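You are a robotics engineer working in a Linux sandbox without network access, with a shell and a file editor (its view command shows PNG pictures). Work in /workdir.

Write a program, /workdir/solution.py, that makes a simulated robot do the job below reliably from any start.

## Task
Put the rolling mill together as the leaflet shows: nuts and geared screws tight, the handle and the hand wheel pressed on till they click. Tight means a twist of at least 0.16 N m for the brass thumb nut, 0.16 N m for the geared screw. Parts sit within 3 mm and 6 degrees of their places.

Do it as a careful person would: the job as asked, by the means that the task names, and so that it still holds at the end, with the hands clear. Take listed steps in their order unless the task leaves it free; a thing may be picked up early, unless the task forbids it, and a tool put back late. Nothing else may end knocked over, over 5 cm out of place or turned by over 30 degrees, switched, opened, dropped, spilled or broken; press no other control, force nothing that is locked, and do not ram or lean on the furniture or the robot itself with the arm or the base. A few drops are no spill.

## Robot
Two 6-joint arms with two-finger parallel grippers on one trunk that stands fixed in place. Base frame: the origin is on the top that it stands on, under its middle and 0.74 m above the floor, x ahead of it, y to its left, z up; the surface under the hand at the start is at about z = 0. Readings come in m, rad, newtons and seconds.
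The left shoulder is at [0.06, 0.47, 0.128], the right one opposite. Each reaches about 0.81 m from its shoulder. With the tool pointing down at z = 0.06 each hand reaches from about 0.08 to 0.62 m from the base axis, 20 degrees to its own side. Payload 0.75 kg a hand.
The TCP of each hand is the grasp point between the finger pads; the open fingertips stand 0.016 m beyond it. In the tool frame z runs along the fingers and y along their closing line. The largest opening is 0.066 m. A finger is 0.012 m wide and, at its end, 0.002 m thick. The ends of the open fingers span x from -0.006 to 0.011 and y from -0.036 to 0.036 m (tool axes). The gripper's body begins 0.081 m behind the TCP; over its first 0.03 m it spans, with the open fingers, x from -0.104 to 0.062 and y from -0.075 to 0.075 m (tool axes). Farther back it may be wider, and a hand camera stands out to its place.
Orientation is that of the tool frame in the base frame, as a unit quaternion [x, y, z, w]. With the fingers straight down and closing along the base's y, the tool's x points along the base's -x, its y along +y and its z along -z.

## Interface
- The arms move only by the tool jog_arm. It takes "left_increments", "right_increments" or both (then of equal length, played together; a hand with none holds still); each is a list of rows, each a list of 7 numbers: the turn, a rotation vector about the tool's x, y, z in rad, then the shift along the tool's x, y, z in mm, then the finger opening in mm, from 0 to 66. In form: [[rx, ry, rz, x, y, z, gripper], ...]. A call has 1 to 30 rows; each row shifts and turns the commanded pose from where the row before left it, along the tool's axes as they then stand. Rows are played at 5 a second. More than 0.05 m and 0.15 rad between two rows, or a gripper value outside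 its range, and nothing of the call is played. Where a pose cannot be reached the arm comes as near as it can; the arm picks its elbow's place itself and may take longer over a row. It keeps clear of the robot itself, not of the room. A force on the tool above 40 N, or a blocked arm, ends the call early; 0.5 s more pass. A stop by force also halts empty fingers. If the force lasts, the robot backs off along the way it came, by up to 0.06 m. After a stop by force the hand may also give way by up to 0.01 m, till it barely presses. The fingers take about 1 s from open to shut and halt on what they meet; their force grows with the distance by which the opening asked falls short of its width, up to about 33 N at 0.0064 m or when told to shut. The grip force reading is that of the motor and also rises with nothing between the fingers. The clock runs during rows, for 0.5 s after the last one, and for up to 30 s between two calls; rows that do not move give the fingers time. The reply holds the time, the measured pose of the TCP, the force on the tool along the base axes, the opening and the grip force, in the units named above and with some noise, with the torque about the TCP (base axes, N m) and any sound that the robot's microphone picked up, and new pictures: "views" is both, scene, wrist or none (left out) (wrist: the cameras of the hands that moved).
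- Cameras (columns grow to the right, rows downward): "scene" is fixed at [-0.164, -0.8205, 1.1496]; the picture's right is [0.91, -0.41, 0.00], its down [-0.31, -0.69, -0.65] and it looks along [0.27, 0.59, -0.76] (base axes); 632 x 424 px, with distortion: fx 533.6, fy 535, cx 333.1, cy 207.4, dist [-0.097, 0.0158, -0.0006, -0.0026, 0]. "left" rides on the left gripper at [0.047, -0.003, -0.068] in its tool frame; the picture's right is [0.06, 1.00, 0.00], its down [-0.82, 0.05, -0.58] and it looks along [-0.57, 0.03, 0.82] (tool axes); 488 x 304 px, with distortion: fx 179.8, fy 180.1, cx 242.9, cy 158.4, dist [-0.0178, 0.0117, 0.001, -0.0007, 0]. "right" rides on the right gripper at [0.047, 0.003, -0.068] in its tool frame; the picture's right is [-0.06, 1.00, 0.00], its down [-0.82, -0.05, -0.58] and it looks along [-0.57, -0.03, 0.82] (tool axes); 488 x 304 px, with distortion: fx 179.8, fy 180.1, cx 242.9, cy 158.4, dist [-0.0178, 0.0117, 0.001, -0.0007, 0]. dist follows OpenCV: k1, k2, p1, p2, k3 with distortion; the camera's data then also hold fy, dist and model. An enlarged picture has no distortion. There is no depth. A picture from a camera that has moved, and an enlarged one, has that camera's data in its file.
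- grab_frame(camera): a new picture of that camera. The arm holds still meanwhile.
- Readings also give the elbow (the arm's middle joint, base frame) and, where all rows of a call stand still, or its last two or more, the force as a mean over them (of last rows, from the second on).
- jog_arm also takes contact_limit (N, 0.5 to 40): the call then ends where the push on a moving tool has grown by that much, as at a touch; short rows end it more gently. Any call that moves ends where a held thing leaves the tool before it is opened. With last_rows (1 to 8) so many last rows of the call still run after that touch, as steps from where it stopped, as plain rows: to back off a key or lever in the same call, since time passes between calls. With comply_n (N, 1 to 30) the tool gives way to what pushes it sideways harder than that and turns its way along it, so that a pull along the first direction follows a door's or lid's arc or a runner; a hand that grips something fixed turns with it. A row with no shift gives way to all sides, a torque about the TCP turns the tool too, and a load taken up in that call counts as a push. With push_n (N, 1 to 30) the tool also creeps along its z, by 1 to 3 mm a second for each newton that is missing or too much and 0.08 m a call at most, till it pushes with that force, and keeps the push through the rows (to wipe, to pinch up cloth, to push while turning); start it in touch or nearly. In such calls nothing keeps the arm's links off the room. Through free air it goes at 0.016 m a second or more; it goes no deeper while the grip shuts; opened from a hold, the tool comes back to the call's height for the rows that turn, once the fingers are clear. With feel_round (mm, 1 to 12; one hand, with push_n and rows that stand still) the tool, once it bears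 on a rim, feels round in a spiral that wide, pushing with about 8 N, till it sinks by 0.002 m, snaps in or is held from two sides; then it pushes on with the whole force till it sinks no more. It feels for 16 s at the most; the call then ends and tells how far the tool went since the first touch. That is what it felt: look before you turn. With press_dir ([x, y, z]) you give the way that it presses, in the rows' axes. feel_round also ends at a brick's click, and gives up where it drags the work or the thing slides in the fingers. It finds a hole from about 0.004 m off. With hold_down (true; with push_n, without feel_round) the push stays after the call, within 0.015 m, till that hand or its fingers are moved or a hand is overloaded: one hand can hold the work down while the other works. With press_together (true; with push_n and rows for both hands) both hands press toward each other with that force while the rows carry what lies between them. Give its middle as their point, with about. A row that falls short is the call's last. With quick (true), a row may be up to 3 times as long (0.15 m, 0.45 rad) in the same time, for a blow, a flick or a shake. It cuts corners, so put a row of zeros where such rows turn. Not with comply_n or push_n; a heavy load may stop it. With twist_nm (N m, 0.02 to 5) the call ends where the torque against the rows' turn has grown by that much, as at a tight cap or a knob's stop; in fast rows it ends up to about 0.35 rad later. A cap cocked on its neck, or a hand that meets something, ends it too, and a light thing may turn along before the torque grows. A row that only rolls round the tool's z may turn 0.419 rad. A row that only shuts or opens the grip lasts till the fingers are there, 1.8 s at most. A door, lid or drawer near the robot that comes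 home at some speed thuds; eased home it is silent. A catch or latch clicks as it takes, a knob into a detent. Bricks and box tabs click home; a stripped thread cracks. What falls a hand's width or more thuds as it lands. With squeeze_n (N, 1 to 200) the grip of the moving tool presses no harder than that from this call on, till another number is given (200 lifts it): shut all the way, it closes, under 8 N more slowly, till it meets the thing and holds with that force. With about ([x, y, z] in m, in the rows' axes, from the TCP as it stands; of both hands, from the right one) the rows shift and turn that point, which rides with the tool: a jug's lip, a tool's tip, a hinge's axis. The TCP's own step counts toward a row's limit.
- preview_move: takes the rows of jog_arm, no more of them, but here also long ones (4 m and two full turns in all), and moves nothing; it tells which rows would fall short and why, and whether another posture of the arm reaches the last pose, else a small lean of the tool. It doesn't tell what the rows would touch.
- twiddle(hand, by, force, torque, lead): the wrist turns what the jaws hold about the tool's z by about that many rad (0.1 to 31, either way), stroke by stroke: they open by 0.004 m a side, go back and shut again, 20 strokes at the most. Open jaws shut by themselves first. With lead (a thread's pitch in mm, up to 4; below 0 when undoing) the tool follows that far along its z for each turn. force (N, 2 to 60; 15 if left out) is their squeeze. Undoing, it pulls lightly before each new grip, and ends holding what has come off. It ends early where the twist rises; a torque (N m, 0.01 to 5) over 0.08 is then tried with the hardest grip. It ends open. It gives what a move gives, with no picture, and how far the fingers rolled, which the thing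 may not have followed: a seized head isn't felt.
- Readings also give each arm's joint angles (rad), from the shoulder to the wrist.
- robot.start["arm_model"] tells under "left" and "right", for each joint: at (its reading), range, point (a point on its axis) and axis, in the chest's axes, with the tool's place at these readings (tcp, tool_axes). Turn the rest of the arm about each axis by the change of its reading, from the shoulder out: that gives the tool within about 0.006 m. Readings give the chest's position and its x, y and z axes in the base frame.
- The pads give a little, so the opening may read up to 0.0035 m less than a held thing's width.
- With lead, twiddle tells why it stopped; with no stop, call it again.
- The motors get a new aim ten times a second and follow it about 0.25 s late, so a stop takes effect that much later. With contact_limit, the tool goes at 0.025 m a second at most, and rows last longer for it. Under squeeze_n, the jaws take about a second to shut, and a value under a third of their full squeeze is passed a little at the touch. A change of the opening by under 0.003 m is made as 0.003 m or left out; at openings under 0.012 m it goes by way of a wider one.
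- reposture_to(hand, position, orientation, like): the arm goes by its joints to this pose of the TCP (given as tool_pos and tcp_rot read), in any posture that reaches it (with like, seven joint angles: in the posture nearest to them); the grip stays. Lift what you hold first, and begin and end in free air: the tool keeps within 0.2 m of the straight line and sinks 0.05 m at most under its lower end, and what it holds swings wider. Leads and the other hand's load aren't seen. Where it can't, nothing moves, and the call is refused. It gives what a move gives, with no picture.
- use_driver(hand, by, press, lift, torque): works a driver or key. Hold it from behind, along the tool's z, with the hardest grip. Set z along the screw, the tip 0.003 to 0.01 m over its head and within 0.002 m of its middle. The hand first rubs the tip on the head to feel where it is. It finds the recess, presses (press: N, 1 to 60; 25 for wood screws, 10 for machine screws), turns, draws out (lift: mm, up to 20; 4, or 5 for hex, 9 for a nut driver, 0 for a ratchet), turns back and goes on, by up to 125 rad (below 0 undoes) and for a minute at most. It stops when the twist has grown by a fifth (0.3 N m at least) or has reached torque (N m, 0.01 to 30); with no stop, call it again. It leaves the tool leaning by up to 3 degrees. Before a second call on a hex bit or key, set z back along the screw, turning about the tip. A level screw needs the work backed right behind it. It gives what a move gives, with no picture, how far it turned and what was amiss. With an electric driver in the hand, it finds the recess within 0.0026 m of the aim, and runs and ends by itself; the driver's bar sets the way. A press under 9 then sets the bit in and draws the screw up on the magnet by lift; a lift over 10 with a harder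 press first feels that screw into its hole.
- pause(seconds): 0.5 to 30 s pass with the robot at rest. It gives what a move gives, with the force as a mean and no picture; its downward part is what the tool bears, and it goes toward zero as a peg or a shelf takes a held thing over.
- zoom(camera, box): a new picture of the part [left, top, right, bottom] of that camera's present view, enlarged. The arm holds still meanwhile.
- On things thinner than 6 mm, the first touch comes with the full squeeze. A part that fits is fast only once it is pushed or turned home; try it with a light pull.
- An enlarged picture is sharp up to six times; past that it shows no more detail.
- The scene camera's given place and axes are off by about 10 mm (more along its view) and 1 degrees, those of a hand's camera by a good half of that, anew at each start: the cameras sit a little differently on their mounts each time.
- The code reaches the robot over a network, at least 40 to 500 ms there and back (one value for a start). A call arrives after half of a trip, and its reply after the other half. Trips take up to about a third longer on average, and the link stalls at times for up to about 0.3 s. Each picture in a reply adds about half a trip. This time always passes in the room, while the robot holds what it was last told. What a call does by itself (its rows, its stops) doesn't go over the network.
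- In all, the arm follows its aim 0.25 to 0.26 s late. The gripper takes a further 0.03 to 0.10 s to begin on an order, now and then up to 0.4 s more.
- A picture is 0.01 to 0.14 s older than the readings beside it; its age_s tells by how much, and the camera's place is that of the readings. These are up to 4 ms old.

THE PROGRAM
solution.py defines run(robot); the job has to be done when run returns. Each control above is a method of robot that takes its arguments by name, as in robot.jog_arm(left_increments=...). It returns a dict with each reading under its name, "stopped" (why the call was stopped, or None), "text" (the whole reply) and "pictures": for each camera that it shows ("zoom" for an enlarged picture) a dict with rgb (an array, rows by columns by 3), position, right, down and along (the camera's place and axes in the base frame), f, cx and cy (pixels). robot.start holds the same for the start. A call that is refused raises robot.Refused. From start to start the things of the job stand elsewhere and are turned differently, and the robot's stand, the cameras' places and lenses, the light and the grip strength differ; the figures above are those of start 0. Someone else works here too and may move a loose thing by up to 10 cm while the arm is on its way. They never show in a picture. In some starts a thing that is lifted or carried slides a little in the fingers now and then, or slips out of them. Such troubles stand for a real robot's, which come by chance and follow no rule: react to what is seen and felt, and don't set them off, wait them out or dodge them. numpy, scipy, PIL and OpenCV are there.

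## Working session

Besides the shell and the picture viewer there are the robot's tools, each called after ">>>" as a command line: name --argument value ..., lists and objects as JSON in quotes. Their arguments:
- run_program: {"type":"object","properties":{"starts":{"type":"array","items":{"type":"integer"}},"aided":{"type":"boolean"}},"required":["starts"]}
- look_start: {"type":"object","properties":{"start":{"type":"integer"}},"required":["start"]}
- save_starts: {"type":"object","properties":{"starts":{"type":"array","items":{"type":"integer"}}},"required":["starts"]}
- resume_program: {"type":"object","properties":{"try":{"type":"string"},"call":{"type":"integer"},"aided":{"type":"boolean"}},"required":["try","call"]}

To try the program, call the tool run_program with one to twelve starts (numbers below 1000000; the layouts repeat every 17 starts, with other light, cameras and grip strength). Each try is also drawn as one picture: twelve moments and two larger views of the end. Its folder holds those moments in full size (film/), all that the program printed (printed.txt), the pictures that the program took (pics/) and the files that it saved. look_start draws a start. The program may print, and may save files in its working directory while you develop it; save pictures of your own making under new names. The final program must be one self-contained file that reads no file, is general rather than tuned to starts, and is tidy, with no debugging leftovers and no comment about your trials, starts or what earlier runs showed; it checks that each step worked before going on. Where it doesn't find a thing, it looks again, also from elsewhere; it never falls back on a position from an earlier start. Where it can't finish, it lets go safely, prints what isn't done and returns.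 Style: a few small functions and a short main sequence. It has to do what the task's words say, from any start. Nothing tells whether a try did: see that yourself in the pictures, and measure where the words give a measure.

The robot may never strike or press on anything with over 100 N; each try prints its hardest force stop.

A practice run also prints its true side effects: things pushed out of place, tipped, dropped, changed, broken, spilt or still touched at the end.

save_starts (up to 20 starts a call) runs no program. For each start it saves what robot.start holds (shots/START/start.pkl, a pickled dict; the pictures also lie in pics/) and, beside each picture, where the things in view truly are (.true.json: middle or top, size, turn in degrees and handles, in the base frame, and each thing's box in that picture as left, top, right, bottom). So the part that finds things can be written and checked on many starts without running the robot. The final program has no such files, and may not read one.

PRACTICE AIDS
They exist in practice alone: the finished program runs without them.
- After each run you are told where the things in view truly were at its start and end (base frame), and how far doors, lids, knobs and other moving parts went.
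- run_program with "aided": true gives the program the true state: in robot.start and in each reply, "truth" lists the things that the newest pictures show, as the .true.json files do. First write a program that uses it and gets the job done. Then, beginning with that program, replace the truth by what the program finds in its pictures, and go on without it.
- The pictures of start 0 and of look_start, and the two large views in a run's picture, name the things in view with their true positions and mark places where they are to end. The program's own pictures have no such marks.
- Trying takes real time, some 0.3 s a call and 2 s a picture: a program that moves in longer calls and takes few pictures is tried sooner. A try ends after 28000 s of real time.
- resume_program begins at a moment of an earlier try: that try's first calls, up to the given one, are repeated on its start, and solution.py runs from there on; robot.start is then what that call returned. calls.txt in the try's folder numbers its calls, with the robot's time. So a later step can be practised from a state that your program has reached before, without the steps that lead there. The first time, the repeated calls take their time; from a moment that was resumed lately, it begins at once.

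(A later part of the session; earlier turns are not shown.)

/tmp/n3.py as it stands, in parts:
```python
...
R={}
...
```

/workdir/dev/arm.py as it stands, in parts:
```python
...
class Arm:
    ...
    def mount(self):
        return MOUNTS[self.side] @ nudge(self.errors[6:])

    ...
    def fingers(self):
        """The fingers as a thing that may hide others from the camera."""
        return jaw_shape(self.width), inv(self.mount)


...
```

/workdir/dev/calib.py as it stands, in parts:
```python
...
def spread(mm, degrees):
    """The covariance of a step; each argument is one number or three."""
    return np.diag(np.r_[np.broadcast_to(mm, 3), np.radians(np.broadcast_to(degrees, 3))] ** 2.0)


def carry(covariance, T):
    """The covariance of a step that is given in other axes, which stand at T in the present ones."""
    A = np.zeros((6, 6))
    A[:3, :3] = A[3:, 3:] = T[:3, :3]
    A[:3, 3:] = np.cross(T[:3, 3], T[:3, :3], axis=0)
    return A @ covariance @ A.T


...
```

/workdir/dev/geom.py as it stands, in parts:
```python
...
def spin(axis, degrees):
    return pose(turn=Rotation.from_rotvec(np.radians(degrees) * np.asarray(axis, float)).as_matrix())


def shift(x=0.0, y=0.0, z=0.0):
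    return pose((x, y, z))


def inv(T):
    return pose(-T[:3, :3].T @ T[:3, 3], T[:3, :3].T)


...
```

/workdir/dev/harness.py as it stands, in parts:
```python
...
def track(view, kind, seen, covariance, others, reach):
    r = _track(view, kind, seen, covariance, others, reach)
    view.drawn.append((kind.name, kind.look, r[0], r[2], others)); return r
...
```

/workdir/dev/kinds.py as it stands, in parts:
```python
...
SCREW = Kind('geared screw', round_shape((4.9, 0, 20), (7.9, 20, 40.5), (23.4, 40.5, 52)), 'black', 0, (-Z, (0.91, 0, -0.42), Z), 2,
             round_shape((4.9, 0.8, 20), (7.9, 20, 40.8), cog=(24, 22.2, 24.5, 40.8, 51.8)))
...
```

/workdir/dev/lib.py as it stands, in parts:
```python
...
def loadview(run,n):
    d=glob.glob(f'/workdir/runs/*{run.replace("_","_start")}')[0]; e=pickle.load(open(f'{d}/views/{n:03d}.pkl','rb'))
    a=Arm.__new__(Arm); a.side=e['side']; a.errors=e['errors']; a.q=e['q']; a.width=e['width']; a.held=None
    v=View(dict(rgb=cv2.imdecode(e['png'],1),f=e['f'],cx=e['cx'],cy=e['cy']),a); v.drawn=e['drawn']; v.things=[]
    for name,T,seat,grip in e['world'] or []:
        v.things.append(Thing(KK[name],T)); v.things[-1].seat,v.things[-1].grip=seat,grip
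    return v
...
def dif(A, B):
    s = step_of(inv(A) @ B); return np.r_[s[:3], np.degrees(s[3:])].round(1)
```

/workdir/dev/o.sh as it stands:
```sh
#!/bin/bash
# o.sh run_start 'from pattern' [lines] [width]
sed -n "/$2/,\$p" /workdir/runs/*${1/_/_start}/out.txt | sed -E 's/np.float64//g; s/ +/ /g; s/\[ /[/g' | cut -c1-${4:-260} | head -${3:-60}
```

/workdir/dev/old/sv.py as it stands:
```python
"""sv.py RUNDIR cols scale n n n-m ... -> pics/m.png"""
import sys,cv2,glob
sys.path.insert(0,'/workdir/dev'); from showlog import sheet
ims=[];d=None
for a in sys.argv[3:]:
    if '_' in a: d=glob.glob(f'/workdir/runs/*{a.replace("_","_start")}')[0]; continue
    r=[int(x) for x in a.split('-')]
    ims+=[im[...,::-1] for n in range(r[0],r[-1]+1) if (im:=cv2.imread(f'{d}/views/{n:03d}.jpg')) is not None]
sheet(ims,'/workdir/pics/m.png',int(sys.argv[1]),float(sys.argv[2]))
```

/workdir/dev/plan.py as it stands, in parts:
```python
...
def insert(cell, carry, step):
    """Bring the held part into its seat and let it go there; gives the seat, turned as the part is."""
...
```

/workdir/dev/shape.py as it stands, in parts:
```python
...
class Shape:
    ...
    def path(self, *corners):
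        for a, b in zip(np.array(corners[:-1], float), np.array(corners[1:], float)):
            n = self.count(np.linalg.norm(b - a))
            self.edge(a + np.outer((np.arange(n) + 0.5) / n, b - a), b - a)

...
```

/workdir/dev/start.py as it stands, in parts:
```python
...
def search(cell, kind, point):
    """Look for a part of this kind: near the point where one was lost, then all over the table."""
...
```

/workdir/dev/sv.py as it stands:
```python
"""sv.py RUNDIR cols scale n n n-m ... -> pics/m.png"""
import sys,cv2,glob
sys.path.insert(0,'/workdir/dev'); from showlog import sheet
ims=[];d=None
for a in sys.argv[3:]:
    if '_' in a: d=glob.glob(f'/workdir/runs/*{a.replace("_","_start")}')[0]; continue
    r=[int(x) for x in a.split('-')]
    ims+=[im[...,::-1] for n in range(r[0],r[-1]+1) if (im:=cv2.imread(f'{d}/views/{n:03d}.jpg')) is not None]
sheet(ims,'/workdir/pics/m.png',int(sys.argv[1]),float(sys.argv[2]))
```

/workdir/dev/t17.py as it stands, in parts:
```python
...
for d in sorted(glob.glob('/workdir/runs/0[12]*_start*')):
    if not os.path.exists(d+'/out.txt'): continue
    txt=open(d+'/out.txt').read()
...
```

```bash
cd /workdir/dev; ./o.sh 022_0 'STEP 1$' 42 200 | grep -v guesses; ./o.sh 022_0 'STEP 13' 190 150 | grep -v guesses | grep -v "near \|jog_arm" | cut -d' ' -f2- | head -150
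```

```text
[108 250s v48] STEP 1
[108 250s v48] PLAN short bearing [184. 521. 11.] left 0.7 w 44 tilt 0 0 drop 0.0 [110. 60. 0.]
[112 268s v49] identify short bearing ('short bearing', 0.96, array([-0.58, 0.1 , -0.18]), 0)
[116 275s v50] at part 0.95 [-0.6 -0. 2. 0. 0.2 0.1] [0.2 -0.7 -0.3]
[117 277s v50] gripped 43.6 of 44 force 32.8
[119 280s v51] in hand True 0.91 43.6 [0.4 0. -0.3 -0.1 -0.3 0. ]
[121 292s v51] > jog_arm heard: thud stopped in row 16 (left hand): the held thing left the tool; the commanded pose is now the measured one
[121 292s v51] MISHAP the short bearing slipped out of the fingers [124. 33. 185.]
[127 302s v53] odd short bearing [([223.0, 182.0, 23.0], 0.66, 81), ([215.0, 191.0, 30.0], 0.61, 145), ([210.0, 187.0, 28.0], 0.59, 78), ([221.0, -75.0, 27.0], 0.58, 98), ([161.0, 19.0, 36.0], 0.49, 8
[127 302s v53] search 0 [('short bearing', [223.0, 182.0, 23.0], (0.66), 81)]
[127 302s v53] PLAN short bearing [223. 182. 23.] left 4.5 w 44 tilt 37 45 drop 0.0 [110. 60. 0.]
[129 331s v54] identify short bearing ('short bearing', 0.28, array([10.11, 26.51, 8.04]), 93)
[129 331s v54] MISHAP the short bearing is not there [212. 225. 97.]
[135 345s v56] odd short bearing [([195.0, 16.0, 32.0], 0.6, 43), ([307.0, 86.0, 26.0], 0.62, 92), ([227.0, 194.0, 26.0], 0.58, 110), ([385.0, 209.0, 29.0], 0.53, 131), ([216.0, 207.0, 30.0], 0.52, 85
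[135 345s v56] search 0 [('short bearing', [195.0, 16.0, 32.0], (0.6), 43)]
[135 345s v56] PLAN short bearing [195. 16. 32.] left 5.2 w 29.2 tilt 21 60 drop 14.0 direct
[137 371s v57] identify short bearing ('tall bearing', 0.4, array([-7.62, 2.92, -10.38]), 88)
[137 371s v57] MISHAP the short bearing is not there [201. 40. 108.]
[143 384s v59] odd short bearing [([191.0, 16.0, 29.0], 0.6, 84), ([192.0, 14.0, 27.0], 0.57, 87), ([189.0, 17.0, 36.0], 0.56, 90), ([192.0, 7.0, 25.0], 0.49, 177), ([191.0, 8.0, 29.0], 0.46, 80)]
[143 384s v59] search 0 []
[148 416s v61] odd short bearing [([309.0, 101.0, 28.0], 0.77, 87), ([305.0, 99.0, 12.0], 0.59, 1), ([189.0, 15.0, 36.0], 0.46, 105), ([223.0, 188.0, 29.0], 0.46, 129), ([193.0, 5.0, 40.0], 0.0, 92)]
[148 416s v61] search 1 []
[197 528s v85] tilted short bearing [171. 17. 11.] 0.6 0.91 28
[197 528s v85] survey 1 [('grooved roller', [441.0, 318.0, 31.0], (0.78), 91), ('plain roller', [379.0, 305.0, 31.0], (0.74), 90), ('hand wheel', [259.0, -303.0, 36.0], (0.79), 89), ('washer', [279.0,
[197 528s v85] PLAN short bearing [173. 14. 17.] left 2.0 w 29.2 tilt 29 7 drop 14.0 direct
[201 570s v86] identify short bearing ('short bearing', 0.95, array([0.85, -1.5 , 0.2 ]), 31)
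[204 575s v87] at part 0.95 [-0.5 -0.6 0.3 -0.1 0.1 0.1] [-1.8 6.2 4.5]
[205 577s v87] gripped 28.8 of 29.2 force 33.1
[207 580s v88] in hand True 0.92 28.8 [-0.1 0.3 1.3 0.4 0.3 -0.1]
[211 589s v90] look (True, True) mill 0.77 [-0.3 -1. 0.1 -0. 0. 0.1] load 0.92 [0.1 0.2 0.1 -0.1 -0.2 0.1] [1.33 1.28 129.14]
[215 594s v92] look (True, True) mill 0.78 [0.6 0.3 0.6 0. -0. 0. ] load 0.95 [0. 0. -0. 0. -0.1 -0. ] [-1.19 0.45 93.36]
[216 597s v92] near [-2.22 -1.53 82.51] 0.51
[217 599s v92] near [0.24 -0.44 82.45] 0.2
[218 600s v92] sink [-0.92 0.2 77.18] to 77 [0.6 -0.9 -0.1]
[219 604s v92] sink [-0.09 -0.1 13.18] to 12.5 [0.4 -1. -0.5]
[223 608s v94] inspect 0.92 [0.75 0.37 -1.84] 1.4
[223 608s v94] checkpoint 1
[223 608s v94] cpu 135.5
[223 608s v94] STEP 2
[223 608s v94] PLAN plain roller [379. 305. 31.] left 0.9 w 32 tilt 8 8 drop 0.0 direct
[225 616s v95] identify plain roller ('plain roller', 0.63, array([0.15, 0.31, -0.16]), 90)
1151s v189] STEP 13
1151s v189] PLAN thumb nut [395. 19. 7.] left 0.7 w 21.6 tilt 0 0 drop 7.5 direct
1164s v190] identify thumb nut ('thumb nut', 0.82, array([-0.04, -0.04, 0.19]), 1)
1172s v191] at part 0.75 [0.2 0.3 1.7 -0.1 -0.2 -0. ] [5.9 -7.5 -0.6]
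1173s v191] gripped 20.9 of 21.6 force 32.9
1176s v192] in hand True 0.72 20.9 [-0.5 -1. 0.8 -3.1 1.5 -0. ]
1184s v194] look (True, True) mill 0.84 [0.1 -0.6 0.6 -0.2 -0.1 0.2] load 0.7 [0.2 1.7 -1.5 6.6 -0.1 -0. ] [-1.96 -2.54 24.78]
1191s v194] sink [-0.57 -0.26 8.3 ] to 9 [-0.4 -0.1 1.1]
1197s v196] inspect 0.65 [-0.18 -0.1 -1.43] 1.9
1206s v197] over left True 0.8 [-0.6 -0.3 0.4 2.3 0.2 -0. ]
1216s v197] stroke [0.4 0.4 -0. ] 5.2 False w 21.2 twist -0.03 [1.18 -0.44 1.46]
1228s v197] stroke [0.9 -0.6 -3.1] 10.4 False w 21.2 twist 0.04 [1.6 -0.02 2.68]
1241s v197] stroke [0.3 -0. 0.5] 15.6 False w 21.2 twist 0.03 [1.2 0.02 -2.59]
1252s v197] stroke [-0.8 0.6 2.5] 20.8 False w 21.2 twist 0.04 [0.8 0.11 -3.13]
1263s v197] stroke [-0.7 0.5 2.8] 25.9 False w 21.2 twist 0.01 [-0.11 0.54 -3.71]
1276s v197] stroke [-0.3 -0.5 0.2] 31.1 False w 21.2 twist 0.01 [1.15 -0.16 0.59]
1293s v197] stroke [-0.5 0.1 -0. ] 36.3 False w 21.2 twist 0.03 [-0.11 0.77 -2.14]
1315s v197] stroke [-0.8 1.3 1.6] 41.5 True w 21.2 twist 0.05 [-0.82 1.09 -2.6 ]
1334s v197] pulled 0.0 [0.03, 0.02, 0.04, 0.06, 0.07, 0.06, 0.0, 0.04, 0.04, -0.01] 20.9
1334s v197] stroke [-0.6 0.7 2.7] 42.0 False w 20.9 twist -0.01 [0.66 1.12 -2.92]
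1349s v197] stroke [-0.1 0.2 0.8] 44.4 True w 22.0 twist -0.03 [-0.39 1.09 -1.02]
1372s v197] pulled 0.0 [0.16, 0.16, 0.19, 0.23, 0.22, 0.23, 0.22, 0.21, 0.16, 0.17, 0.13, 0.11, 0.13, 0.09, 0.08, 0.03] 21.2
1372s v197] stroke [-0.7 0.1 1. ] 44.9 True w 21.2 twist 0.03 [0.27 1.4 -1.14]
1380s v197] pulled 0.03 [0.24, 0.31] 21.2
1380s v197] stroke [-1.4 0.3 1.4] 44.9 True w 21.2 twist 0.31 [-0.01 1.38 -1.34]
1387s v199] inspect 0.74 [-0.19 -0.31 -0.06] 1.7
1387s v199] checkpoint 13
1387s v199] cpu 3.2
1387s v199] STEP 14
1387s v199] PLAN thumb nut [274. -238. 16.] right 0.8 w 21.6 tilt 0 0 drop 7.5 direct
1397s v200] identify thumb nut ('thumb nut', 0.83, array([0.11, 1.38, 0.47]), 5)
1406s v201] at part 0.72 [-1.9 0.3 -0.1 -0. -0.3 -0.1] [1.1 1.2 -2. ]
1407s v201] gripped 21.2 of 21.6 force 33.5
1410s v202] in hand True 0.7 21.2 [-0.3 0.3 0.6 2.3 1.1 -0. ]
1418s v204] look (True, True) mill 0.7 [1. 0.2 0.3 0.3 -0.2 0. ] load 0.76 [0.3 0.6 0.3 1.2 -0.2 -0. ] [-0.46 -0.72 28.54]
1426s v204] sink [0.43 -0.25 9.6 ] to 9 [2.4 7.1 0.3]
1432s v206] inspect 0.68 [-0.43 -0.11 -0.71] 4.7
1448s v207] over right True 0.8 [-0.1 -0.6 0.4 4.3 -1.5 -0. ]
1456s v207] stroke [-0.4 -0.3 -0.2] 5.2 False w 21.2 twist 0.04 [-1.11 0.15 0.61]
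1468s v207] stroke [-0.7 -0. 0.6] 10.4 False w 21.2 twist 0.05 [-1.12 -0.5 -0.76]
1480s v207] stroke [-0.2 0.2 0.2] 15.6 False w 21.2 twist 0.02 [-1.2 1.32 -1.3 ]
1491s v207] stroke [-0.7 -0.8 2.7] 20.7 False w 21.2 twist 0.05 [-1.18 0.62 -3.46]
1502s v207] stroke [-0.6 -0.8 2.5] 25.9 False w 21.2 twist 0.02 [-1.2 1.64 -4.12]
1518s v207] stroke [-2.1 0.2 1.9] 31.1 False w 21.2 twist 0.04 [-0.9 -2.24 -1.83]
1537s v207] stroke [-0.6 -0. 0.1] 36.3 False w 21.2 twist 0.02 [-0.92 1.07 -0.82]
1558s v207] stroke [0. -0.5 0.6] 40.0 True w 21.2 twist -0.11 [-1.62 0.11 -2.88]
1583s v207] pulled 0.04 [0.16, 0.19, 0.17, 0.24, 0.21, 0.27, 0.25, 0.22, 0.28, 0.25, 0.27, 0.24, 0.23, 0.21, 0.2, 0.21] 22.0
1583s v207] stroke [-0.6 0.7 0.4] 40.5 True w 22.0 twist 0.21 [-0.7 0.14 0.43]
1591s v207] pulled 0.03 [0.19, 0.25, 0.28] 20.9
1591s v207] stroke [0.9 -0.4 -0.6] 40.6 True w 20.9 twist 0.28 [0.57 0.65 1.39]
1598s v209] inspect 0.69 [0.18 0.53 0.67] 2.0
1598s v209] checkpoint 14
1598s v209] cpu 3.6
1598s v209] STEP 15
1598s v209] PLAN geared screw [345. -203. 37.] right 1.2 w 46.6 tilt 23 23 drop 9.5 direct
1605s v210] identify geared screw ('geared screw', 0.73, array([-0.15, 1.12, 0.36]), 1)
1612s v211] at part 0.69 [-0.6 1.1 0.7 -0.2 -0.3 -0. ] [1. 1.1 -1. ]
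1614s v211] gripped 45.7 of 46.6 force 32.7
1617s v212] in hand True 0.65 45.7 [0. 0.6 0. -0.1 -0. 0. ]
1626s v214] look (True, True) mill 0.78 [0.4 -0.3 0.7 -0.1 -0. -0.1] load 0.69 [-0. 0.1 0.1 0. 0. 0. ] [-2.59 1.89 28.15]
1633s v214] sink [0.72 -0.43 14.61] to 11 [-0.1 -2.6 -3.7]
1650s v214] felt [0.39 -0.35 14.17] [-3.6 -10.6 12.6]
1652s v214] sink [-0.4 -0.07 14.09] to 8.0 [-2.1 -9.1 12.4]
1669s v214] felt [-1.87 0.08 13.64] [6.3 19.5 6.5]
1674s v214] drawn out [2.59 6.13 28.11] [1.7 4.5 -0.4]
1675s v216] look (True, False) mill 0.78 [0.1 -0.3 -0.1 -0.1 -0. 0.1] load 0.33 [0. 0. 0. 0. 0. 0.] [0.9 1.4 29.24]
1682s v216] sink [-3.29 1.25 22.71] to 11 [3.1 6.2 6.3]
1695s v216] felt [-6.54 0.51 5.23] [0.6 -0.6 1. ]
1712s v222] MISHAP the geared screw is not in the mill [280. 67. 256.]
1729s v224] odd geared screw [([310.0, -13.0, 19.0], 0.6, 76), ([310.0, -13.0, 19.0], 0.6, 76), ([310.0, -13.0, 19.0], 0.59, 76), ([314.0, 55.0, 
1729s v224] search 0 []
1760s v226] odd geared screw [([306.0, -30.0, 27.0], 0.43, 176), ([307.0, -30.0, 27.0], 0.42, 176), ([307.0, -30.0, 27.0], 0.41, 176), ([305.0, -
1760s v226] search 1 []
1869s v250] odd geared screw [([243.0, -295.0, 31.0], 0.35, 164), ([243.0, -295.0, 32.0], 0.35, 164), ([243.0, -295.0, 32.0], 0.34, 164), ([261.0
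1869s v250] survey 2 [('hand wheel', [259.0, -302.0, 36.0], (0.78), 90), ('brass gear', [140.0, -236.0, 15.0], (0.79), 0), ('handle', [198.0, -14
1869s v250] PLAN geared screw [400. -268. 35.] right 2.1 w 46.6 tilt 23 23 drop 9.5 direct
1903s v251] identify geared screw ('geared screw', 0.77, array([-0.8, -0.1, 0. ]), 1)
1913s v252] at part 0.73 [1.5 0.1 2.2 0.3 0.4 0.2] [3.6 2.2 -0.6]
1914s v252] gripped 46.1 of 46.6 force 33.0
1917s v253] in hand True 0.65 46.1 [-0.1 -1.4 0.6 -0.4 0.1 -0. ]
1926s v255] look (True, True) mill 0.84 [0.5 -0.4 -0. -0. -0. 0. ] load 0.65 [0.1 -0.3 -0.1 -0.1 -0.1 -0. ] [-1.71 -1.48 27.78]
1932s v255] sink [-0.26 0.36 10.72] to 11 [2.6 9.2 0.3]
1937s v257] inspect 0.82 [0.57 0.04 -0.6 ] 0.3
1949s v258] over left True 0.86 [-0.7 0.4 0.2 0.5 0. 0. ]
1958s v258] stroke [-0.1 -1. 0. ] 5.2 False w 46.4 twist 0.03 [1.13 0.31 -3.26]
1970s v258] stroke [0.4 -1.1 2.8] 10.4 False w 46.4 twist 0.03 [0.86 0.48 -4.2 ]
1983s v258] stroke [-0.4 -0.8 1.2] 15.6 False w 46.4 twist 0.04 [0.63 0.41 0.18]
1997s v258] stroke [0.2 0.2 1.1] 20.8 False w 46.4 twist 0.02 [0.44 0.88 -1.17]
2012s v258] stroke [0.3 0.1 -0.1] 25.9 False w 46.1 twist 0.05 [0.83 0.49 -1.12]
2028s v258] stroke [1. 0.4 -0.6] 31.1 False w 46.4 twist 0.0 [0.62 0.43 -1.14]
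2047s v258] stroke [0.6 -0.5 -0.1] 36.3 False w 46.4 twist -0.0 [0.82 0.58 -0.14]
2062s v258] stroke [0.5 0.3 1.7] 37.4 True w 46.4 twist -0.14 [-1.26 0.38 -1.59]
2074s v258] pulled 0.0 [0.18, 0.18, 0.21, 0.23, 0.24, 0.28] 45.7
2074s v258] stroke [-0.2 1. 1.6] 37.6 True w 45.7 twist 0.28 [0.04 0.36 -1.75]
2080s v260] inspect 0.87 [0.07 -0.18 -0.04] 0.2
2080s v260] checkpoint 15
2080s v260] cpu 104.6
2080s v260] STEP 16
2164s v284] tilted hand wheel [259. -302. 37.] 0.75 0.75 90
2164s v284] tilted geared screw [394. 91. 15.] 0.68 0.71 66
2164s v284] survey 3 [('hand wheel', [259.0, -302.0, 37.0], (0.75), 90), ('brass gear', [140.0, -236.0, 15.0], (0.81), 0), ('handle', [197.0, -14
2164s v284] PLAN geared screw [394. 91. 15.] left 4.6 w 46.6 tilt 24 52 drop 9.5 direct
2202s v285] identify geared screw ('geared screw', 0.8, array([-0.32, -0.38, 0.29]), 66)
2208s v286] at part 0.75 [0.9 0.6 1.4 0.1 0.1 0.1] [-3.3 3. 0.6]
2210s v286] gripped 45.7 of 46.6 force 32.8
2214s v287] in hand True 0.79 45.7 [-0.2 0.6 0.1 0.2 0.3 0. ]
2224s v289] look (True, True) mill 0.75 [0.6 0.8 -0.6 0.1 -0.1 0.2] load 0.79 [-0.3 -0.6 -0.2 -0.9 0.2 -0. ] [0.26 0.16 31.12]
2232s v289] sink [0.36 -1.43 10.67] to 11 [-0.9 0.5 1.4]
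2244s v291] inspect 0.72 [-0.18 0.2 -0.15] 0.3
2260s v292] over left True 0.71 [-0. 1.1 0.5 0.2 -0.1 0. ]
2272s v292] stroke [1.2 -0.8 -1.5] 5.2 False w 46.4 twist 0.02 [1.48 0.12 -0.73]
2289s v292] stroke [0.3 -0.3 0.6] 10.4 False w 46.4 twist 0.01 [1.25 0.22 2.74]
2300s v292] stroke [0. -0.1 -0.5] 11.5 True w 45.4 twist -0.03 [-6.98 -1.74 -1.18]
2321s v292] pulled 0.04 [-0.0, 0.03, 0.05, 0.08, 0.03, 0.06, 0.05, 0.05, 0.07, 0.07] 45.4
2321s v292] stroke [1.3 -1.6 0.2] 12.0 False w 45.4 twist 0.07 [-1.88 -2.53 -0.8 ]
2336s v292] stroke [0.5 0.1 0.8] 17.1 False w 46.1 twist 0.06 [0.96 0.09 -2.81]
2354s v292] stroke [-1.5 -1.1 -2.6] 22.3 False w 46.4 twist 0.03 [-0.24 0.84 -0.31]
2366s v292] stroke [0.7 -0.6 -0.6] 27.5 False w 46.1 twist 0.06 [0.61 0.35 -0.95]
2378s v292] stroke [0.3 -0. 0.6] 32.7 False w 46.4 twist 0.04 [1.17 0.08 -1.71]
2401s v292] stroke [-0. 0.4 -1.2] 37.9 False w 46.1 twist 0.12 [0.55 0.61 -1.51]
2413s v292] stroke [-0.5 0.4 0.1] 37.9 True w 46.1 twist -0.13 [0.4 1.27 0.52]
2430s v292] pulled 0.05 [0.13, 0.17, 0.2, 0.2, 0.25, 0.22, 0.26, 0.21, 0.25, 0.27, 0.33] 45.7
2430s v292] stroke [-1.3 -0.3 -0.6] 38.3 True w 45.7 twist 0.33 [0.68 1.41 0.82]
2437s v294] inspect 0.82 [0.08 -0.35 -0.6 ] 0.2
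2437s v294] checkpoint 16
2437s v294] cpu 37.4
2437s v294] STEP 17
2437s v294] PLAN brass gear [140. -236. 15.] right 0.7 w 17.6 tilt 15 15 drop 0.0 direct
2448s v295] identify brass gear ('brass gear', 0.85, array([-0.34, 0.76, 0.1 ]), 0)
2454s v296] at part 0.88 [-0.7 0.3 -0.1 -0.1 -0.3 0.1] [-1.6 -5.1 14.8]
2456s v296] gripped 17.3 of 17.6 force 32.6
2459s v297] in hand True 0.85 17.3 [0.1 -0.2 0.1 -0.1 -0.2 0. ]
2470s v299] look (True, True) mill 0.57 [-1. 0.2 -2. 0.2 0.3 0.8] load 0.77 [-0.1 0.2 0.2 0.1 0.2 0. ] [1.18 0.74 23.95]
2476s v299] sink [1.65 -0.42 1.41] to 3 [-0.9 -0.4 -3.1]
2482s v301] inspect 0.8 [0.97 0.32 -1.15] 0.6
2482s v301] checkpoint 17
2482s v301] cpu 2.3
2482s v301] STEP 18
2482s v301] no plan handle [197. -14. 9.] 90
2494s v303] search 0 [('handle', [197.0, -14.0, 9.0], (0.86), 90)]
2494s v303] no plan handle [197. -14. 9.] 90
2508s v305] search 0 [('handle', [197.0, -14.0, 8.0], (0.85), 90)]
2508s v305] no plan handle [197. -14. 8.] 90
2523s v307] search 0 [('handle', [197.0, -14.0, 9.0], (0.86), 90)]
2523s v307] no plan handle [197. -14. 9.] 90
2536s v309] odd handle [([197.0, -14.0, 10.0], 0.88, 93), ([197.0, -14.0, 10.0], 0.86, 89), ([197.0, -14.0, 14.0], 0.86, 94), ([197.0, -14.0, 15
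2536s v309] search 0 []
2576s v311] odd handle [([197.0, -14.0, 9.0], 0.89, 90), ([197.0, -14.0, 11.0], 0.88, 93), ([197.0, -14.0, 10.0], 0.89, 90), ([197.0, -14.0, 14.
2576s v311] search 1 []
2699s v335] odd handle [([197.0, -14.0, 10.0], 0.87, 89), ([197.0, -14.0, 10.0], 0.87, 88), ([197.0, -14.0, 9.0], 0.87, 80), ([197.0, -14.0, 10.
```

```bash
cd /workdir/dev; python sv.py 3 0.6 022_0 211-219; ./o.sh 022_0 'STEP 15' 32 200 | grep -v guesses
```

```text
[722 1598s v209] STEP 15
[722 1598s v209] PLAN geared screw [345. -203. 37.] right 1.2 w 46.6 tilt 23 23 drop 9.5 direct
[724 1605s v210] identify geared screw ('geared screw', 0.73, array([-0.15, 1.12, 0.36]), 1)
[728 1612s v211] at part 0.69 [-0.6 1.1 0.7 -0.2 -0.3 -0. ] [1. 1.1 -1. ]
[729 1614s v211] gripped 45.7 of 46.6 force 32.7
[731 1617s v212] in hand True 0.65 45.7 [0. 0.6 0. -0.1 -0. 0. ]
[735 1626s v214] look (True, True) mill 0.78 [0.4 -0.3 0.7 -0.1 -0. -0.1] load 0.69 [-0. 0.1 0.1 0. 0. 0. ] [-2.59 1.89 28.15]
[736 1629s v214] near [-0.77 -0.8 28.46] 0.52
[737 1631s v214] near [1.23 -0.82 19.58] 0.2
[738 1633s v214] > jog_arm stopped in row 3 (right hand): the force on the tool changed by as much as was asked; the commanded pose now lies on the row's line, as far along as the tool got
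[738 1633s v214] sink [0.72 -0.43 14.61] to 11 [-0.1 -2.6 -3.7]
[739 1650s v214] > jog_arm the right tool went since the first touch: [0.0, 0.0001, -0.0004]
[739 1650s v214] felt [0.39 -0.35 14.17] [-3.6 -10.6 12.6]
[740 1652s v214] sink [-0.4 -0.07 14.09] to 8.0 [-2.1 -9.1 12.4]
[741 1669s v214] > jog_arm the right tool went since the first touch: [0.0, -0.0005, -0.0004]
[741 1669s v214] felt [-1.87 0.08 13.64] [6.3 19.5 6.5]
[743 1674s v214] drawn out [2.59 6.13 28.11] [1.7 4.5 -0.4]
[746 1675s v216] look (True, False) mill 0.78 [0.1 -0.3 -0.1 -0.1 -0. 0.1] load 0.33 [0. 0. 0. 0. 0. 0.] [0.9 1.4 29.24]
[747 1679s v216] near [-0.52 0.87 22.53] 0.35
[748 1682s v216] sink [-3.29 1.25 22.71] to 11 [3.1 6.2 6.3]
[749 1695s v216] > jog_arm the right tool went since the first touch: [-0.0009, 0.0008, -0.0176] stopped in row 2 (right hand): it sank and bears again, or is held from two sides; the commanded pose i
[749 1695s v216] felt [-6.54 0.51 5.23] [0.6 -0.6 1. ]
[760 1712s v222] MISHAP the geared screw is not in the mill [280. 67. 256.]
[767 1729s v224] odd geared screw [([310.0, -13.0, 19.0], 0.6, 76), ([310.0, -13.0, 19.0], 0.6, 76), ([310.0, -13.0, 19.0], 0.59, 76), ([314.0, 55.0, 22.0], 0.53, 76), ([314.0, 55.0, 22.0], 0.53, 76)]
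[767 1729s v224] search 0 []
[772 1760s v226] odd geared screw [([306.0, -30.0, 27.0], 0.43, 176), ([307.0, -30.0, 27.0], 0.42, 176), ([307.0, -30.0, 27.0], 0.41, 176), ([305.0, -28.0, 32.0], 0.39, 171), ([306.0, -28.0, 32.0], 0.
[772 1760s v226] search 1 []
[821 1869s v250] odd geared screw [([243.0, -295.0, 31.0], 0.35, 164), ([243.0, -295.0, 32.0], 0.35, 164), ([243.0, -295.0, 32.0], 0.34, 164), ([261.0, -312.0, 34.0], 0.34, 123), ([261.0, -312.0, 34.0
[821 1869s v250] survey 2 [('hand wheel', [259.0, -302.0, 36.0], (0.78), 90), ('brass gear', [140.0, -236.0, 15.0], (0.79), 0), ('handle', [198.0, -14.0, 9.0], (0.89), 90), ('geared screw', [400.0, -2
```

View /workdir/pics/m.png

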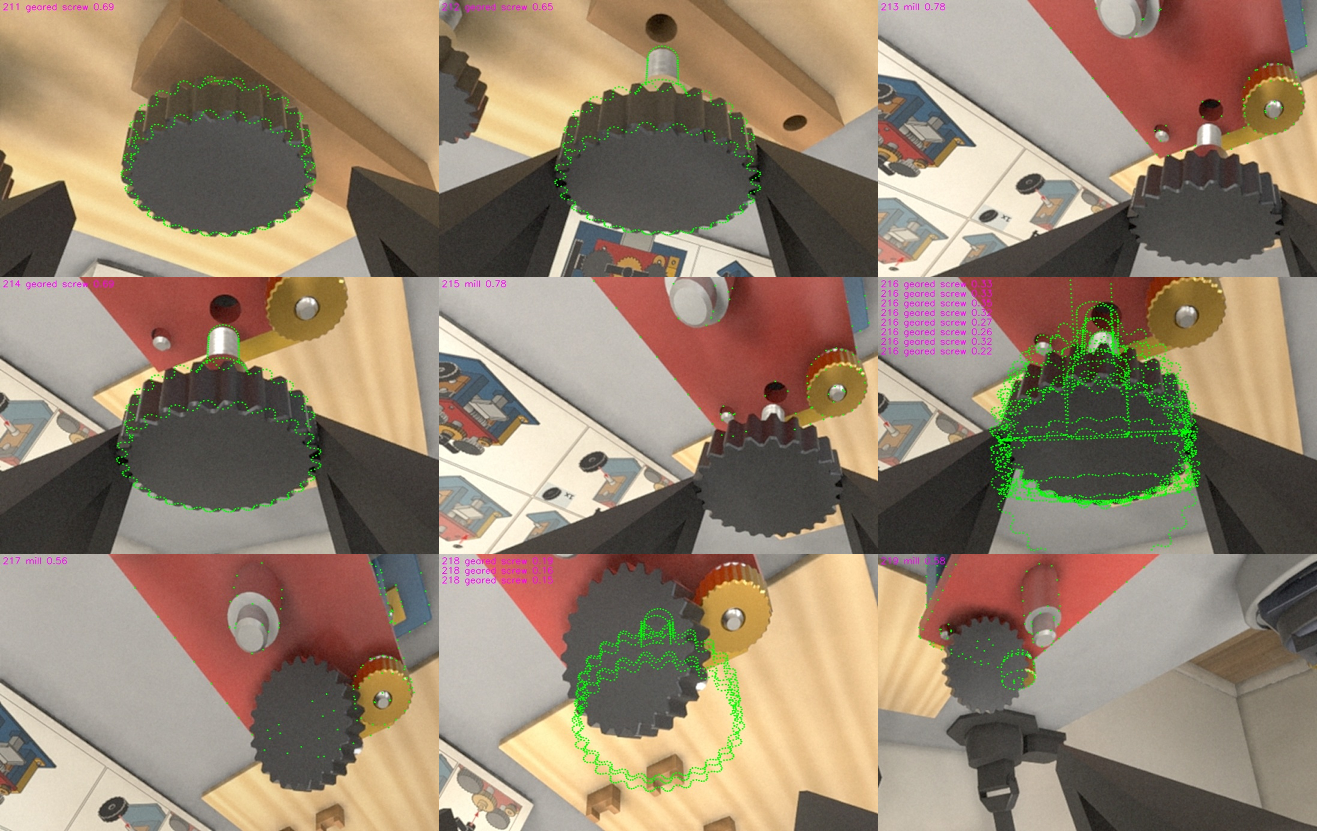

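```bash
cd /workdir/dev; cat > st1.py <<'EOF'
"""st1.py run: what happened at the insertions"""
import re,sys,glob,collections
S=collections.defaultdict(list)
for d in sorted(glob.glob(f'/workdir/runs/{sys.argv[1]}_start*')):
    n=d.split('start')[1]; kind=None
    for l in open(d+'/out.txt'):
        l=re.sub(r'\[ +','[',l)
        m=re.search(r'PLAN ([a-z ]+) \[',l)
        if m: kind=m.group(1); S[kind].append([n])
        if not kind: continue
        r=S[kind][-1]
        m=re.search(r'\]   (sink|felt|drawn out) \[([^\]]*)\]',l)
        if m:
            v=[float(x) for x in m.group(2).split()]; h=v[0] if kind=='hand wheel' else v[2]
            r.append(f'{m.group(1)[0].upper() if m.group(1)!="sink" else ""}{h:.0f}')
        m=re.search(r'look \((\w+), (\w+)\)',l)
        if m and 'False' in m.group(0): r.append('no'+'mill'*(m.group(1)=='False')+'load'*(m.group(2)=='False'))
        if 'in hand False' in l: r.append('nohand')
        if 'MISHAP' in l: r.append('X')
for k,v in S.items(): print(k,' | '.join(r[0]+':'+' '.join(r[1:]) for r in v if len(r)>1))
EOF
python st1.py 022; cat > /tmp/q.py <<'EOF'
import sys; sys.path.insert(0,'/workdir/dev')
from lib import *
v=loadview('022_0',216); g=[t for t in v.things if t.grip is not None][0].grip; back=inv(v.arm.mount); pinch=shift(2.5,0,12)
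cov=carry(spread((3,0.5,3),(2,8,2)),inv(g)@pinch); R=[]
for sw in range(-40,41,8):
  for dz in (0,-4,-8):
    seen,_,sh=track(v,SCREW,back@shift(z=dz)@pinch@spin(Y,sw)@inv(pinch)@g,cov,[v.arm.fingers()],8)
    R.append((round(sh,2),sw,dz,dif(g@inv(g)@pinch,v.arm.mount@seen@inv(g)@pinch).tolist()))
for r in sorted(R)[::-1][:5]: print(r)
EOF
python /tmp/q.py
```

```text
short bearing 0:74 9 | 0:X | 0:X | 0:X | 0:77 13 | 1:75 10 | 1:76 13 | 13:76 12 | 13:75 13 | 14:75 10 | 14:80 15 | 2:76 12 | 2:76 12 | 7:76 12 | 7:75 12
plain roller 0:11 9 F-0 | 1:9 1 | 13:13 10 F1 | 14:11 1 | 2:9 -0 | 7:8 0
tall bearing 0:58 -1 | 0:57 13 -0 | 1:X | 1:53 -0 | 1:59 F-1 | 13:52 -1 | 13:57 14 13 F13 D67 53 14 14 F13 D56 | 13:57 14 14 F13 D63 55 -0 | 14:55 14 -0 | 14:55 2 | 2:56 -1 | 2:54 0 | 7:56 14 1 | 7:55 14 -0
grooved roller 0:13 -0 | 1:10 -0 | 13:11 -0 | 14:10 -1 | 2:8 -0 | 7:12 6 -1
pressure block 0:19 4 | 0:18 5 | 1:24 24 F2 | 1:23 5 | 13:16 4 | 13:20 12 12 F3 | 14:19 3 | 14:22 6 | 2:21 4 | 2:20 4 | 7:19 4 | 7:17 5
feed table 0:10 -0 | 1:6 -2 | 13:6 -1 | 14:7 -0 | 2:5 -1 | 7:6 -1
gear guard 0:5 -0 | 1:4 0 | 13:3 0 | 14:4 -1 | 2:nomillload 5 5 F5 D15 nomillload 10 9 8 F6 D10 X | 2:X | 7:5 0
bridge 0:nomill 21 2 | 1:nomill 21 0 | 13:nomill 28 F0 | 14:nomill 23 1 | 7:nomill 16 3 2
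washer 0:17 F4 | 0:17 F3 | 1:13 6 | 1:12 2 | 13:10 6 | 13:17 F2 | 14:16 F4 | 14:9 4 | 7:17 F3 | 7:13 5
thumb nut 0:8 | 0:10 | 1:9 | 1:16 F7 | 13:9 | 13:9 | 14:9 | 14:9 | 7:7 | 7:9
geared screw 0:15 F14 14 F14 D28 noload 23 F5 X | 0:11 | 0:11 | 1:11 | 1:13 10 | 13:11 | 13:10 | 14:14 9 | 14:9 | 7:13 9 | 7:10
brass gear 0:1 | 1:11 F1 | 13:3 1 | 14:10 F1 | 7:X | 7:10 F1
handle 1:4 | 13:6 6 F5 D18 12 F5 5 F5 D19 11 F6 6 F6 D19 6 6 F6 D22 X | 13:12 F3 | 14:5 5 F5 | 7:5 5
hand wheel 1:12 2 | 13:12 1 | 14:13 2 | 7:12 2
(0.73, -8, 0, [1.1, -0.0, 4.7, 0.0, -6.1, 0.0])
(0.48, -8, -4, [2.3, 0.3, 2.8, -0.0, -4.5, 0.0])
(0.4, -40, -8, [-3.3, -0.2, -10.4, 1.0, -43.1, -0.1])
(0.34, 0, 0, [2.4, -0.6, 1.4, 0.7, -1.0, -0.3])
(0.33, -16, 0, [4.4, -0.9, 2.9, -1.3, -11.4, 0.3])
```

```bash
cd /workdir/dev; ./o.sh 022_13 'STEP 4' 62 190 | grep -v "guesses\|near " | cut -d' ' -f2-; for n in 0 1 2 7 13 14; do awk '/STEP 2$/,/STEP 3$/' ../runs/022_start$n/out.txt | grep inspect;  done; sed -n 1,50p parts.py
```

```text
444s v79] STEP 4
444s v79] PLAN tall bearing [383. 450. 27.] left 0.9 w 29.2 tilt 7 8 drop 0.0 direct
449s v80] identify tall bearing ('tall bearing', 0.93, array([0.47, -1.02, 0.2 ]), 0)
456s v81] at part 0.93 [-0.4 -0.1 -0.7 0.1 0.1 -0.1] [0.8 0.2 2. ]
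458s v81] gripped 28.8 of 29.2 force 31.8
461s v82] in hand True 0.92 28.8 [0.2 0.3 1.3 -0. -0.2 0.2]
468s v84] look (True, True) mill 0.66 [-0.4 -0.4 0.5 -0.3 -0. 0.2] load 0.94 [-0. 0.2 0.1 0.2 -0.1 -0.1] [-0.33 -2.74 102.76]
473s v86] look (True, True) mill 0.67 [0.2 -0.3 0. 0.3 0. 0.1] load 0.95 [0. -0. 0.1 -0.2 -0. 0. ] [0.56 0.32 73.93]
479s v86] sink [0.09 0.17 57.26] to 55 [1. -0.4 -0.9]
483s v86] > jog_arm stopped in row 13 (left hand): the force on the tool changed by as much as was asked; the commanded pose now lies on the row's line, as far along as the tool got
483s v86] sink [-0.35 -0.6 13.82] to -1.5 [-2.2 3.6 -5. ]
485s v86] > jog_arm stopped in row 4 (left hand): the force on the tool changed by as much as was asked; the commanded pose now lies on the row's line, as far along as the tool got
485s v86] sink [-0.11 -0.72 13.35] to -1.5 [-0.7 3.3 -4.5]
503s v86] > jog_arm the left tool went since the first touch: [-0.0004, 0.0001, 0.0]
503s v86] felt [-0.22 -0.06 12.73] [-1.9 4.6 7.8]
510s v86] drawn out [-0.59 0.46 66.57] [1.2 -4.5 -1.9]
511s v88] look (True, True) mill 0.72 [0.2 -0. -0. -0. -0. -0.1] load 0.96 [0.1 -0.5 0.4 -1.3 -0.3 -0.4] [0.24 1.48 71.67]
517s v88] sink [-0.4 -0.27 53.14] to 55 [-0.6 0.5 -1. ]
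521s v88] > jog_arm stopped in row 12 (left hand): the force on the tool changed by as much as was asked; the commanded pose now lies on the row's line, as far along as the tool got
521s v88] sink [-0.52 -0.62 14.01] to -1.5 [-2.2 4.1 -4.6]
523s v88] > jog_arm stopped in row 4 (left hand): the force on the tool changed by as much as was asked; the commanded pose now lies on the row's line, as far along as the tool got
523s v88] sink [-0.27 -0.59 13.74] to -1.5 [-0.9 2.4 -6. ]
541s v88] > jog_arm the left tool went since the first touch: [-0.0002, -0.0002, -0.0001]
541s v88] felt [-0.43 0.33 12.93] [-1.2 1.1 8. ]
547s v88] drawn out [-0.55 -0.91 55.55] [1.2 -3.9 -6.5]
557s v90] inspect 0.92 [0.08 0.36 13.84] 2.3
560s v92] inspect 0.92 [0.24 0.11 12.82] 2.5
560s v92] PLAN tall bearing [304. -14. 86.] right 0.7 w 29.2 tilt 2 0 drop 0.0 direct
580s v93] at part 0.88 [-0.9 0.4 0.7 -0.1 -0.1 0.1] [1.3 0.9 -1.4]
582s v93] gripped 28.8 of 29.2 force 32.3
586s v94] in hand True 0.97 28.8 [0.4 -0.8 -1.5 -0.6 -0.8 0.1]
588s v96] look (True, True) mill 0.71 [-0.4 -0.1 0.1 0.1 -0.2 1.2] load 0.97 [-0. 0. -0.2 -0.1 0.1 0. ] [1.47 -1.3 100.25]
591s v98] look (True, True) mill 0.72 [-0.2 -0.1 -0.3 0.1 0. 0.2] load 0.93 [0. 0. -0. -0. -0. 0.] [1.6 0.02 71.94]
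597s v98] sink [-0.66 -0.77 57.35] to 55 [3. 6.6 -1.9]
601s v98] > jog_arm stopped in row 12 (right hand): the force on the tool changed by as much as was asked; the commanded pose now lies on the row's line, as far along as the tool got
601s v98] sink [-0.95 -0.31 13.86] to -1.5 [-2.6 -2.4 -4. ]
603s v98] > jog_arm stopped in row 3 (right hand): the force on the tool changed by as much as was asked; the commanded pose now lies on the row's line, as far along as the tool got
603s v98] sink [-0.73 -0.96 14.19] to -1.5 [-0.6 -0.3 -5.4]
621s v98] > jog_arm the right tool went since the first touch: [-0.0002, 0.0001, -0.0004]
621s v98] felt [-0.46 -0.55 12.94] [2.5 5.6 7.8]
627s v98] drawn out [-0.36 -1.17 62.91] [0. 0.8 -4.5]
628s v100] look (True, True) mill 0.75 [-0. 0.3 -0.1 -0.1 -0.1 0. ] load 0.94 [-0.4 0.5 0.4 1.2 1. -0.6] [0.69 -0.14 71.04]
636s v100] sink [-0.52 -0.52 55.34] to 55 [4.2 6.2 -1.6]
640s v100] sink [-0.69 -0.74 -0.41] to -1.5 [-0.3 1.4 5.6]
648s v102] inspect 0.86 [0.26 0.09 -0.61] 0.9
648s v102] checkpoint 4
648s v102] cpu 3.8
648s v102] STEP 5
648s v102] PLAN grooved roller [450. 324. 33.] left 0.1 w 32 tilt 1 0 drop 0.0 direct
659s v103] identify grooved roller ('grooved roller', 0.77, array([0.11, -0.13, -0.03]), 90)
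667s v104] at part 0.75 [0.5 0.7 0.6 -0.1 0. -0.3] [0.2 -0.5 -3.1]
669s v104] gripped 31.5 of 32 force 31.9
672s v105] in hand True 0.81 31.5 [-0. 0.2 0. 0.2 -0.1 0. ]
677s v107] look (True, True) mill 0.79 [0.3 -1. 0.6 -0. 0.4 -0.1] load 0.76 [-0.1 0.5 -0.4 0.3 0. 0. ] [-1.55 -0.12 89.18]
[248 658s v103]   inspect 0.82 [-0.22  0.74  2.44] 1.0
[154 288s v66]   inspect 0.81 [-0.1   1.09  1.74] 0.7
[153 310s v66]   inspect 0.83 [-0.11  0.24  1.59] 0.9
[157 308s v66]   inspect 0.85 [-0.8  -1.17 -1.63] 1.5
[174 396s v70]   inspect 0.82 [0.33 0.9  1.46] 0.9
[152 299s v66]   inspect 0.85 [-0.56 -0.85 -1.36] 1.3
# ---------------------------------------------------------------- the parts, each in the mill's axes with its foot at z = 0

BOARD, NEAREST_WALL = 9.0, 580.0


def keys_shape():
    """What tells one end of the frame from the other: the feed table's socket and the guard's pins."""
    s = Shape(2.0)
    for a in (-1, 1):
        s.box((a * 8.9, a * 12.4), (-54.6, -29.8), (14, 27.7))
        s.box((-8.9, 8.9), (a * 8.9 - 42.2, a * 12.4 - 42.2), (14, 27.7))
    s.drop_seams()
    for a in (-1, 1):
        s.rod(2.6, (14, 26.8), at=(-75, a * 31.2, 0))
    return s


def frame_shape():
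    s = Shape(2.0)
    s.box((-94.7, 94.7), (-54.7, 54.7), (6.3, 14))
    for a in (-1, 1):
        s.box((a * 39.6, a * 56.4), (-17.4, 17.4), (14, 33.6))
        s.box((a * 39.6, a * 56.4), (17.4, 34.6), (14, 117.6))
        s.box((a * 39.6, a * 56.4), (-17.4, -34.6), (14, 117.6))
    s.drop_seams()
    for a in (-1, 1):
        s.rod(2.95, (117.6, 145.3), at=(a * 48, a * 26, 0))
        s.rod(2.9, (117.6, 131.5), at=(a * 48, -a * 26, 0))
    return s.add(keys_shape(), np.eye(4))


def block_shape(height, groove_below, groove_above):
    s = Shape()
    s.box((-14.6, 14.6), (-16.4, 16.4), (7.6 * groove_below, height - 7.6 * groove_above), edges=False)
    for a in (-1, 1):
        s.box((-14.6, 14.6), (a * 7.6, a * 16.4), (0, height), edges=False)
        half = [(-14.6, 22), (-9.65, 22), (-9.65, 16.4), (9.65, 16.4), (9.65, 22), (14.6, 22)]
        for z, groove, arc in ((0, groove_below, (0, 180)), (height, groove_above, (180, 360))):
            s.path(*[(x, a * y, z) for x, y in [(-14.6, 7.6 * groove), *half, (14.6, 7.6 * groove)]])
            if groove:
                s.path((-14.6, a * 7.6, z), (14.6, a * 7.6, z))
                s.ring(np.array([a * 14.6, 0, z]), 7.6, 0, arc)
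        for x, y in half:
            s.path((x, a * y, 0), (x, a * y, height))
        for b in (-1, 1):
            s.box((b * 9.65, b * 14.6), (a * 7.6, a * 22), (0, height), edges=False)
    return s


def guard_shape():
```

```bash
cd /workdir/dev; sed -n 63,105p parts.py; sed -n 119,199p parts.py; cat calib.py | sed -n 1,101p | grep -n "def " 
```

```text
def table_shape():
    s = Shape()
    s.box((-8, 8), (-8, 8), (0, 55))
    s.box((-26.8, 26.8), (-22, 22), (55, 59))
    for a in (-1, 1):
        s.box((a * 24, a * 26.8), (-22, 22), (59, 66))
    s.drop_seams()
    return s


def bridge_shape():
    s = Shape(2.0)
    s.box((-62, 62), (-37, 37), (0, 9.7))
    s.rod(8.05, (9.7, 31.7))
    s.rod(5, (31.7, 40.6))
    for a in (-1, 1):
        for y, radius in ((-26, 3.45), (0, 5.3), (26, 3.45)):
            s.ring(np.array([a * 48, y, 9.7]), radius)
    return s


def round_shape(*rods, hole=0.0, cog=None, pitch=1.0):
    """Rods (radius, from, to) along z, with a hole through them; cog is (teeth, root, tip, from, to)."""
    s = Shape(pitch)
    for radius, *span in rods:
        s.rod(radius, span)
    if cog:
        s.teeth, root, tip, *span = cog
        s.rod(root, span, edges=False)
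        t = (np.arange(s.teeth)[:, None] + [-0.38, -0.13, 0.13, 0.38]).ravel() * 2 * np.pi / s.teeth
        r = np.tile([root, tip, tip, root], s.teeth)
        for level in span:
            corners = np.c_[r * np.cos(t), r * np.sin(t), np.full(len(t), level)]
            s.path(*corners, corners[0])
    for level in (s.points[:, 2].min(), s.points[:, 2].max()) if hole else ():
        s.ring(Z * level, hole)
    return s


def roller_shape(*ends):
    return round_shape((16.6, -76.7, -65.6), (7, -65.6, -32), (16, -32, 32), *ends, pitch=1.5)


    return s


def leaflet_shape():
    s, up = Shape(4.0), np.array([0.497, 0, 0.868])
    s.hull([up * h + [x, y, 2] for h in (0, 320) for x in (0, 5) for y in (-212, 212)])
    s.box((5, 170), (-212, 212), (0, 4), edges=False)
    for line in ([(-212, 320), (-212, 0), (212, 0), (212, 320), (-212, 320)], [(-207, 95), (207, 95)],
                 *[[(y, 8), (y, 92)] for y in (-67, 69, 135.5)]):
        s.path(*[up * h + [0, y, 2] for y, h in line])
    return s


def robot_shape():
    """The trunk and the feet of both arms."""
    s = Shape(6.0)
    s.rod(56, (0, 45))
    s.rod(32, (45, 260))
    for y in (-470, 470):
        s.rod(105, (0, 20), at=(60, y, 0))
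        s.rod(63, (20, 80), at=(60, y, 0))
        s.rod(42, (80, 170), at=(60, y, 0))
    return s


def wall_shape():
    s = Shape(60.0)
    s.box((-200, 900), (0, 60), (0, 800))
    return s


def unseen_shape():
    """The space that may be taken before the table has been looked over."""
    s = Shape(25.0)
    s.box((100, 700), (-620, 620), (0, 110))
    s.box((190, 420), (-150, 200), (0, 150))
    s.box((500, 700), (-300, 330), (0, 280))
    return s


@functools.lru_cache(None)
def finger_shape(opening, edges=True):
    """Both fingers in the tool's axes, with the edges that the hand's camera sees against the background."""
    s = Shape(1.0)
    for a in (-1, 1):
        def corner(h, near, outer):
            y = opening / 2 + (1.64 + 0.451 * min(h, 50) if outer else 0.1 * h - 0.08)
            return np.array([9.0 + 0.2 * h if near else -0.93 - 0.356 * h, a * y, 16 - h])
        s.hull([corner(h, near, outer) for h in (0, 50, 66) for near in (0, 1) for outer in (0, 1)])
        if edges:
            s.path(corner(34, 0, 0), corner(0, 0, 0), corner(0, 1, 0))
            s.path(corner(0, 1, 1), corner(30, 1, 1))
    return s


@functools.lru_cache(None)
def jaw_shape(opening):
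    """What the hand hides from its camera: the fingers and their knuckles."""
    s = Shape().add(finger_shape(opening, edges=False), np.eye(4))
    for a in (-1, 1):
        s.box((-25, 22), (a * (opening / 2 + 4), a * (opening / 2 + 45)), (-81, -42), edges=False)
    return s


@functools.lru_cache(None)
def hand_shape(opening):
    """The whole hand in the tool's axes, for keeping it clear of things."""
    s = Shape(3.0)
    s.solids = list(finger_shape(opening, edges=False).solids)
    for a in (-1, 1):
        s.box((-25, 25), (a * (opening / 2 + 6), a * (opening / 2 + 25)), (-81, -50))
        for x, y in itertools.product(((-1, -0.356), (9, 0.2)), ((0, 0.1), (1.7, 0.451))):
            s.path(*[(x[0] + x[1] * h, a * (opening / 2 + y[0] + y[1] * min(h, 50)), 16 - h) for h in (-1.5, 50, 66)])
    s.pitch = 7.0
    s.box((-25, 25), (-75, 75), (-111, -72))
    s.box((-104, -25), (-22, 22), (-140, -92))
    s.box((35, 62), (-13, 13), (-111, -55))
    s.box((-32, 32), (-38, 38), (-230, -111))
    return s


3:def spread(mm, degrees):
8:def carry(covariance, T):
19:    def __init__(self, arms):
24:    def block(self, arm):
28:    def frame(self):
31:    def begin(self, frame):
34:    def predict(self, arm, state, on_frame):
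42:    def slope(self, arm, state, on_frame):
47:    def expect(self, arm, on_frame):
52:    def noise(self, seen, on_frame):
55:    def learn(self, arm, seen, info, on_frame):
67:def match(view, shape, poses, reach, others=(), scale=None):
78:def calibrate_camera(calibration, arm):
94:def look_poses(arm, point, distance, headings=range(-180, 180, 15), slopes=(0, 15, 30, 45), row=75):
```

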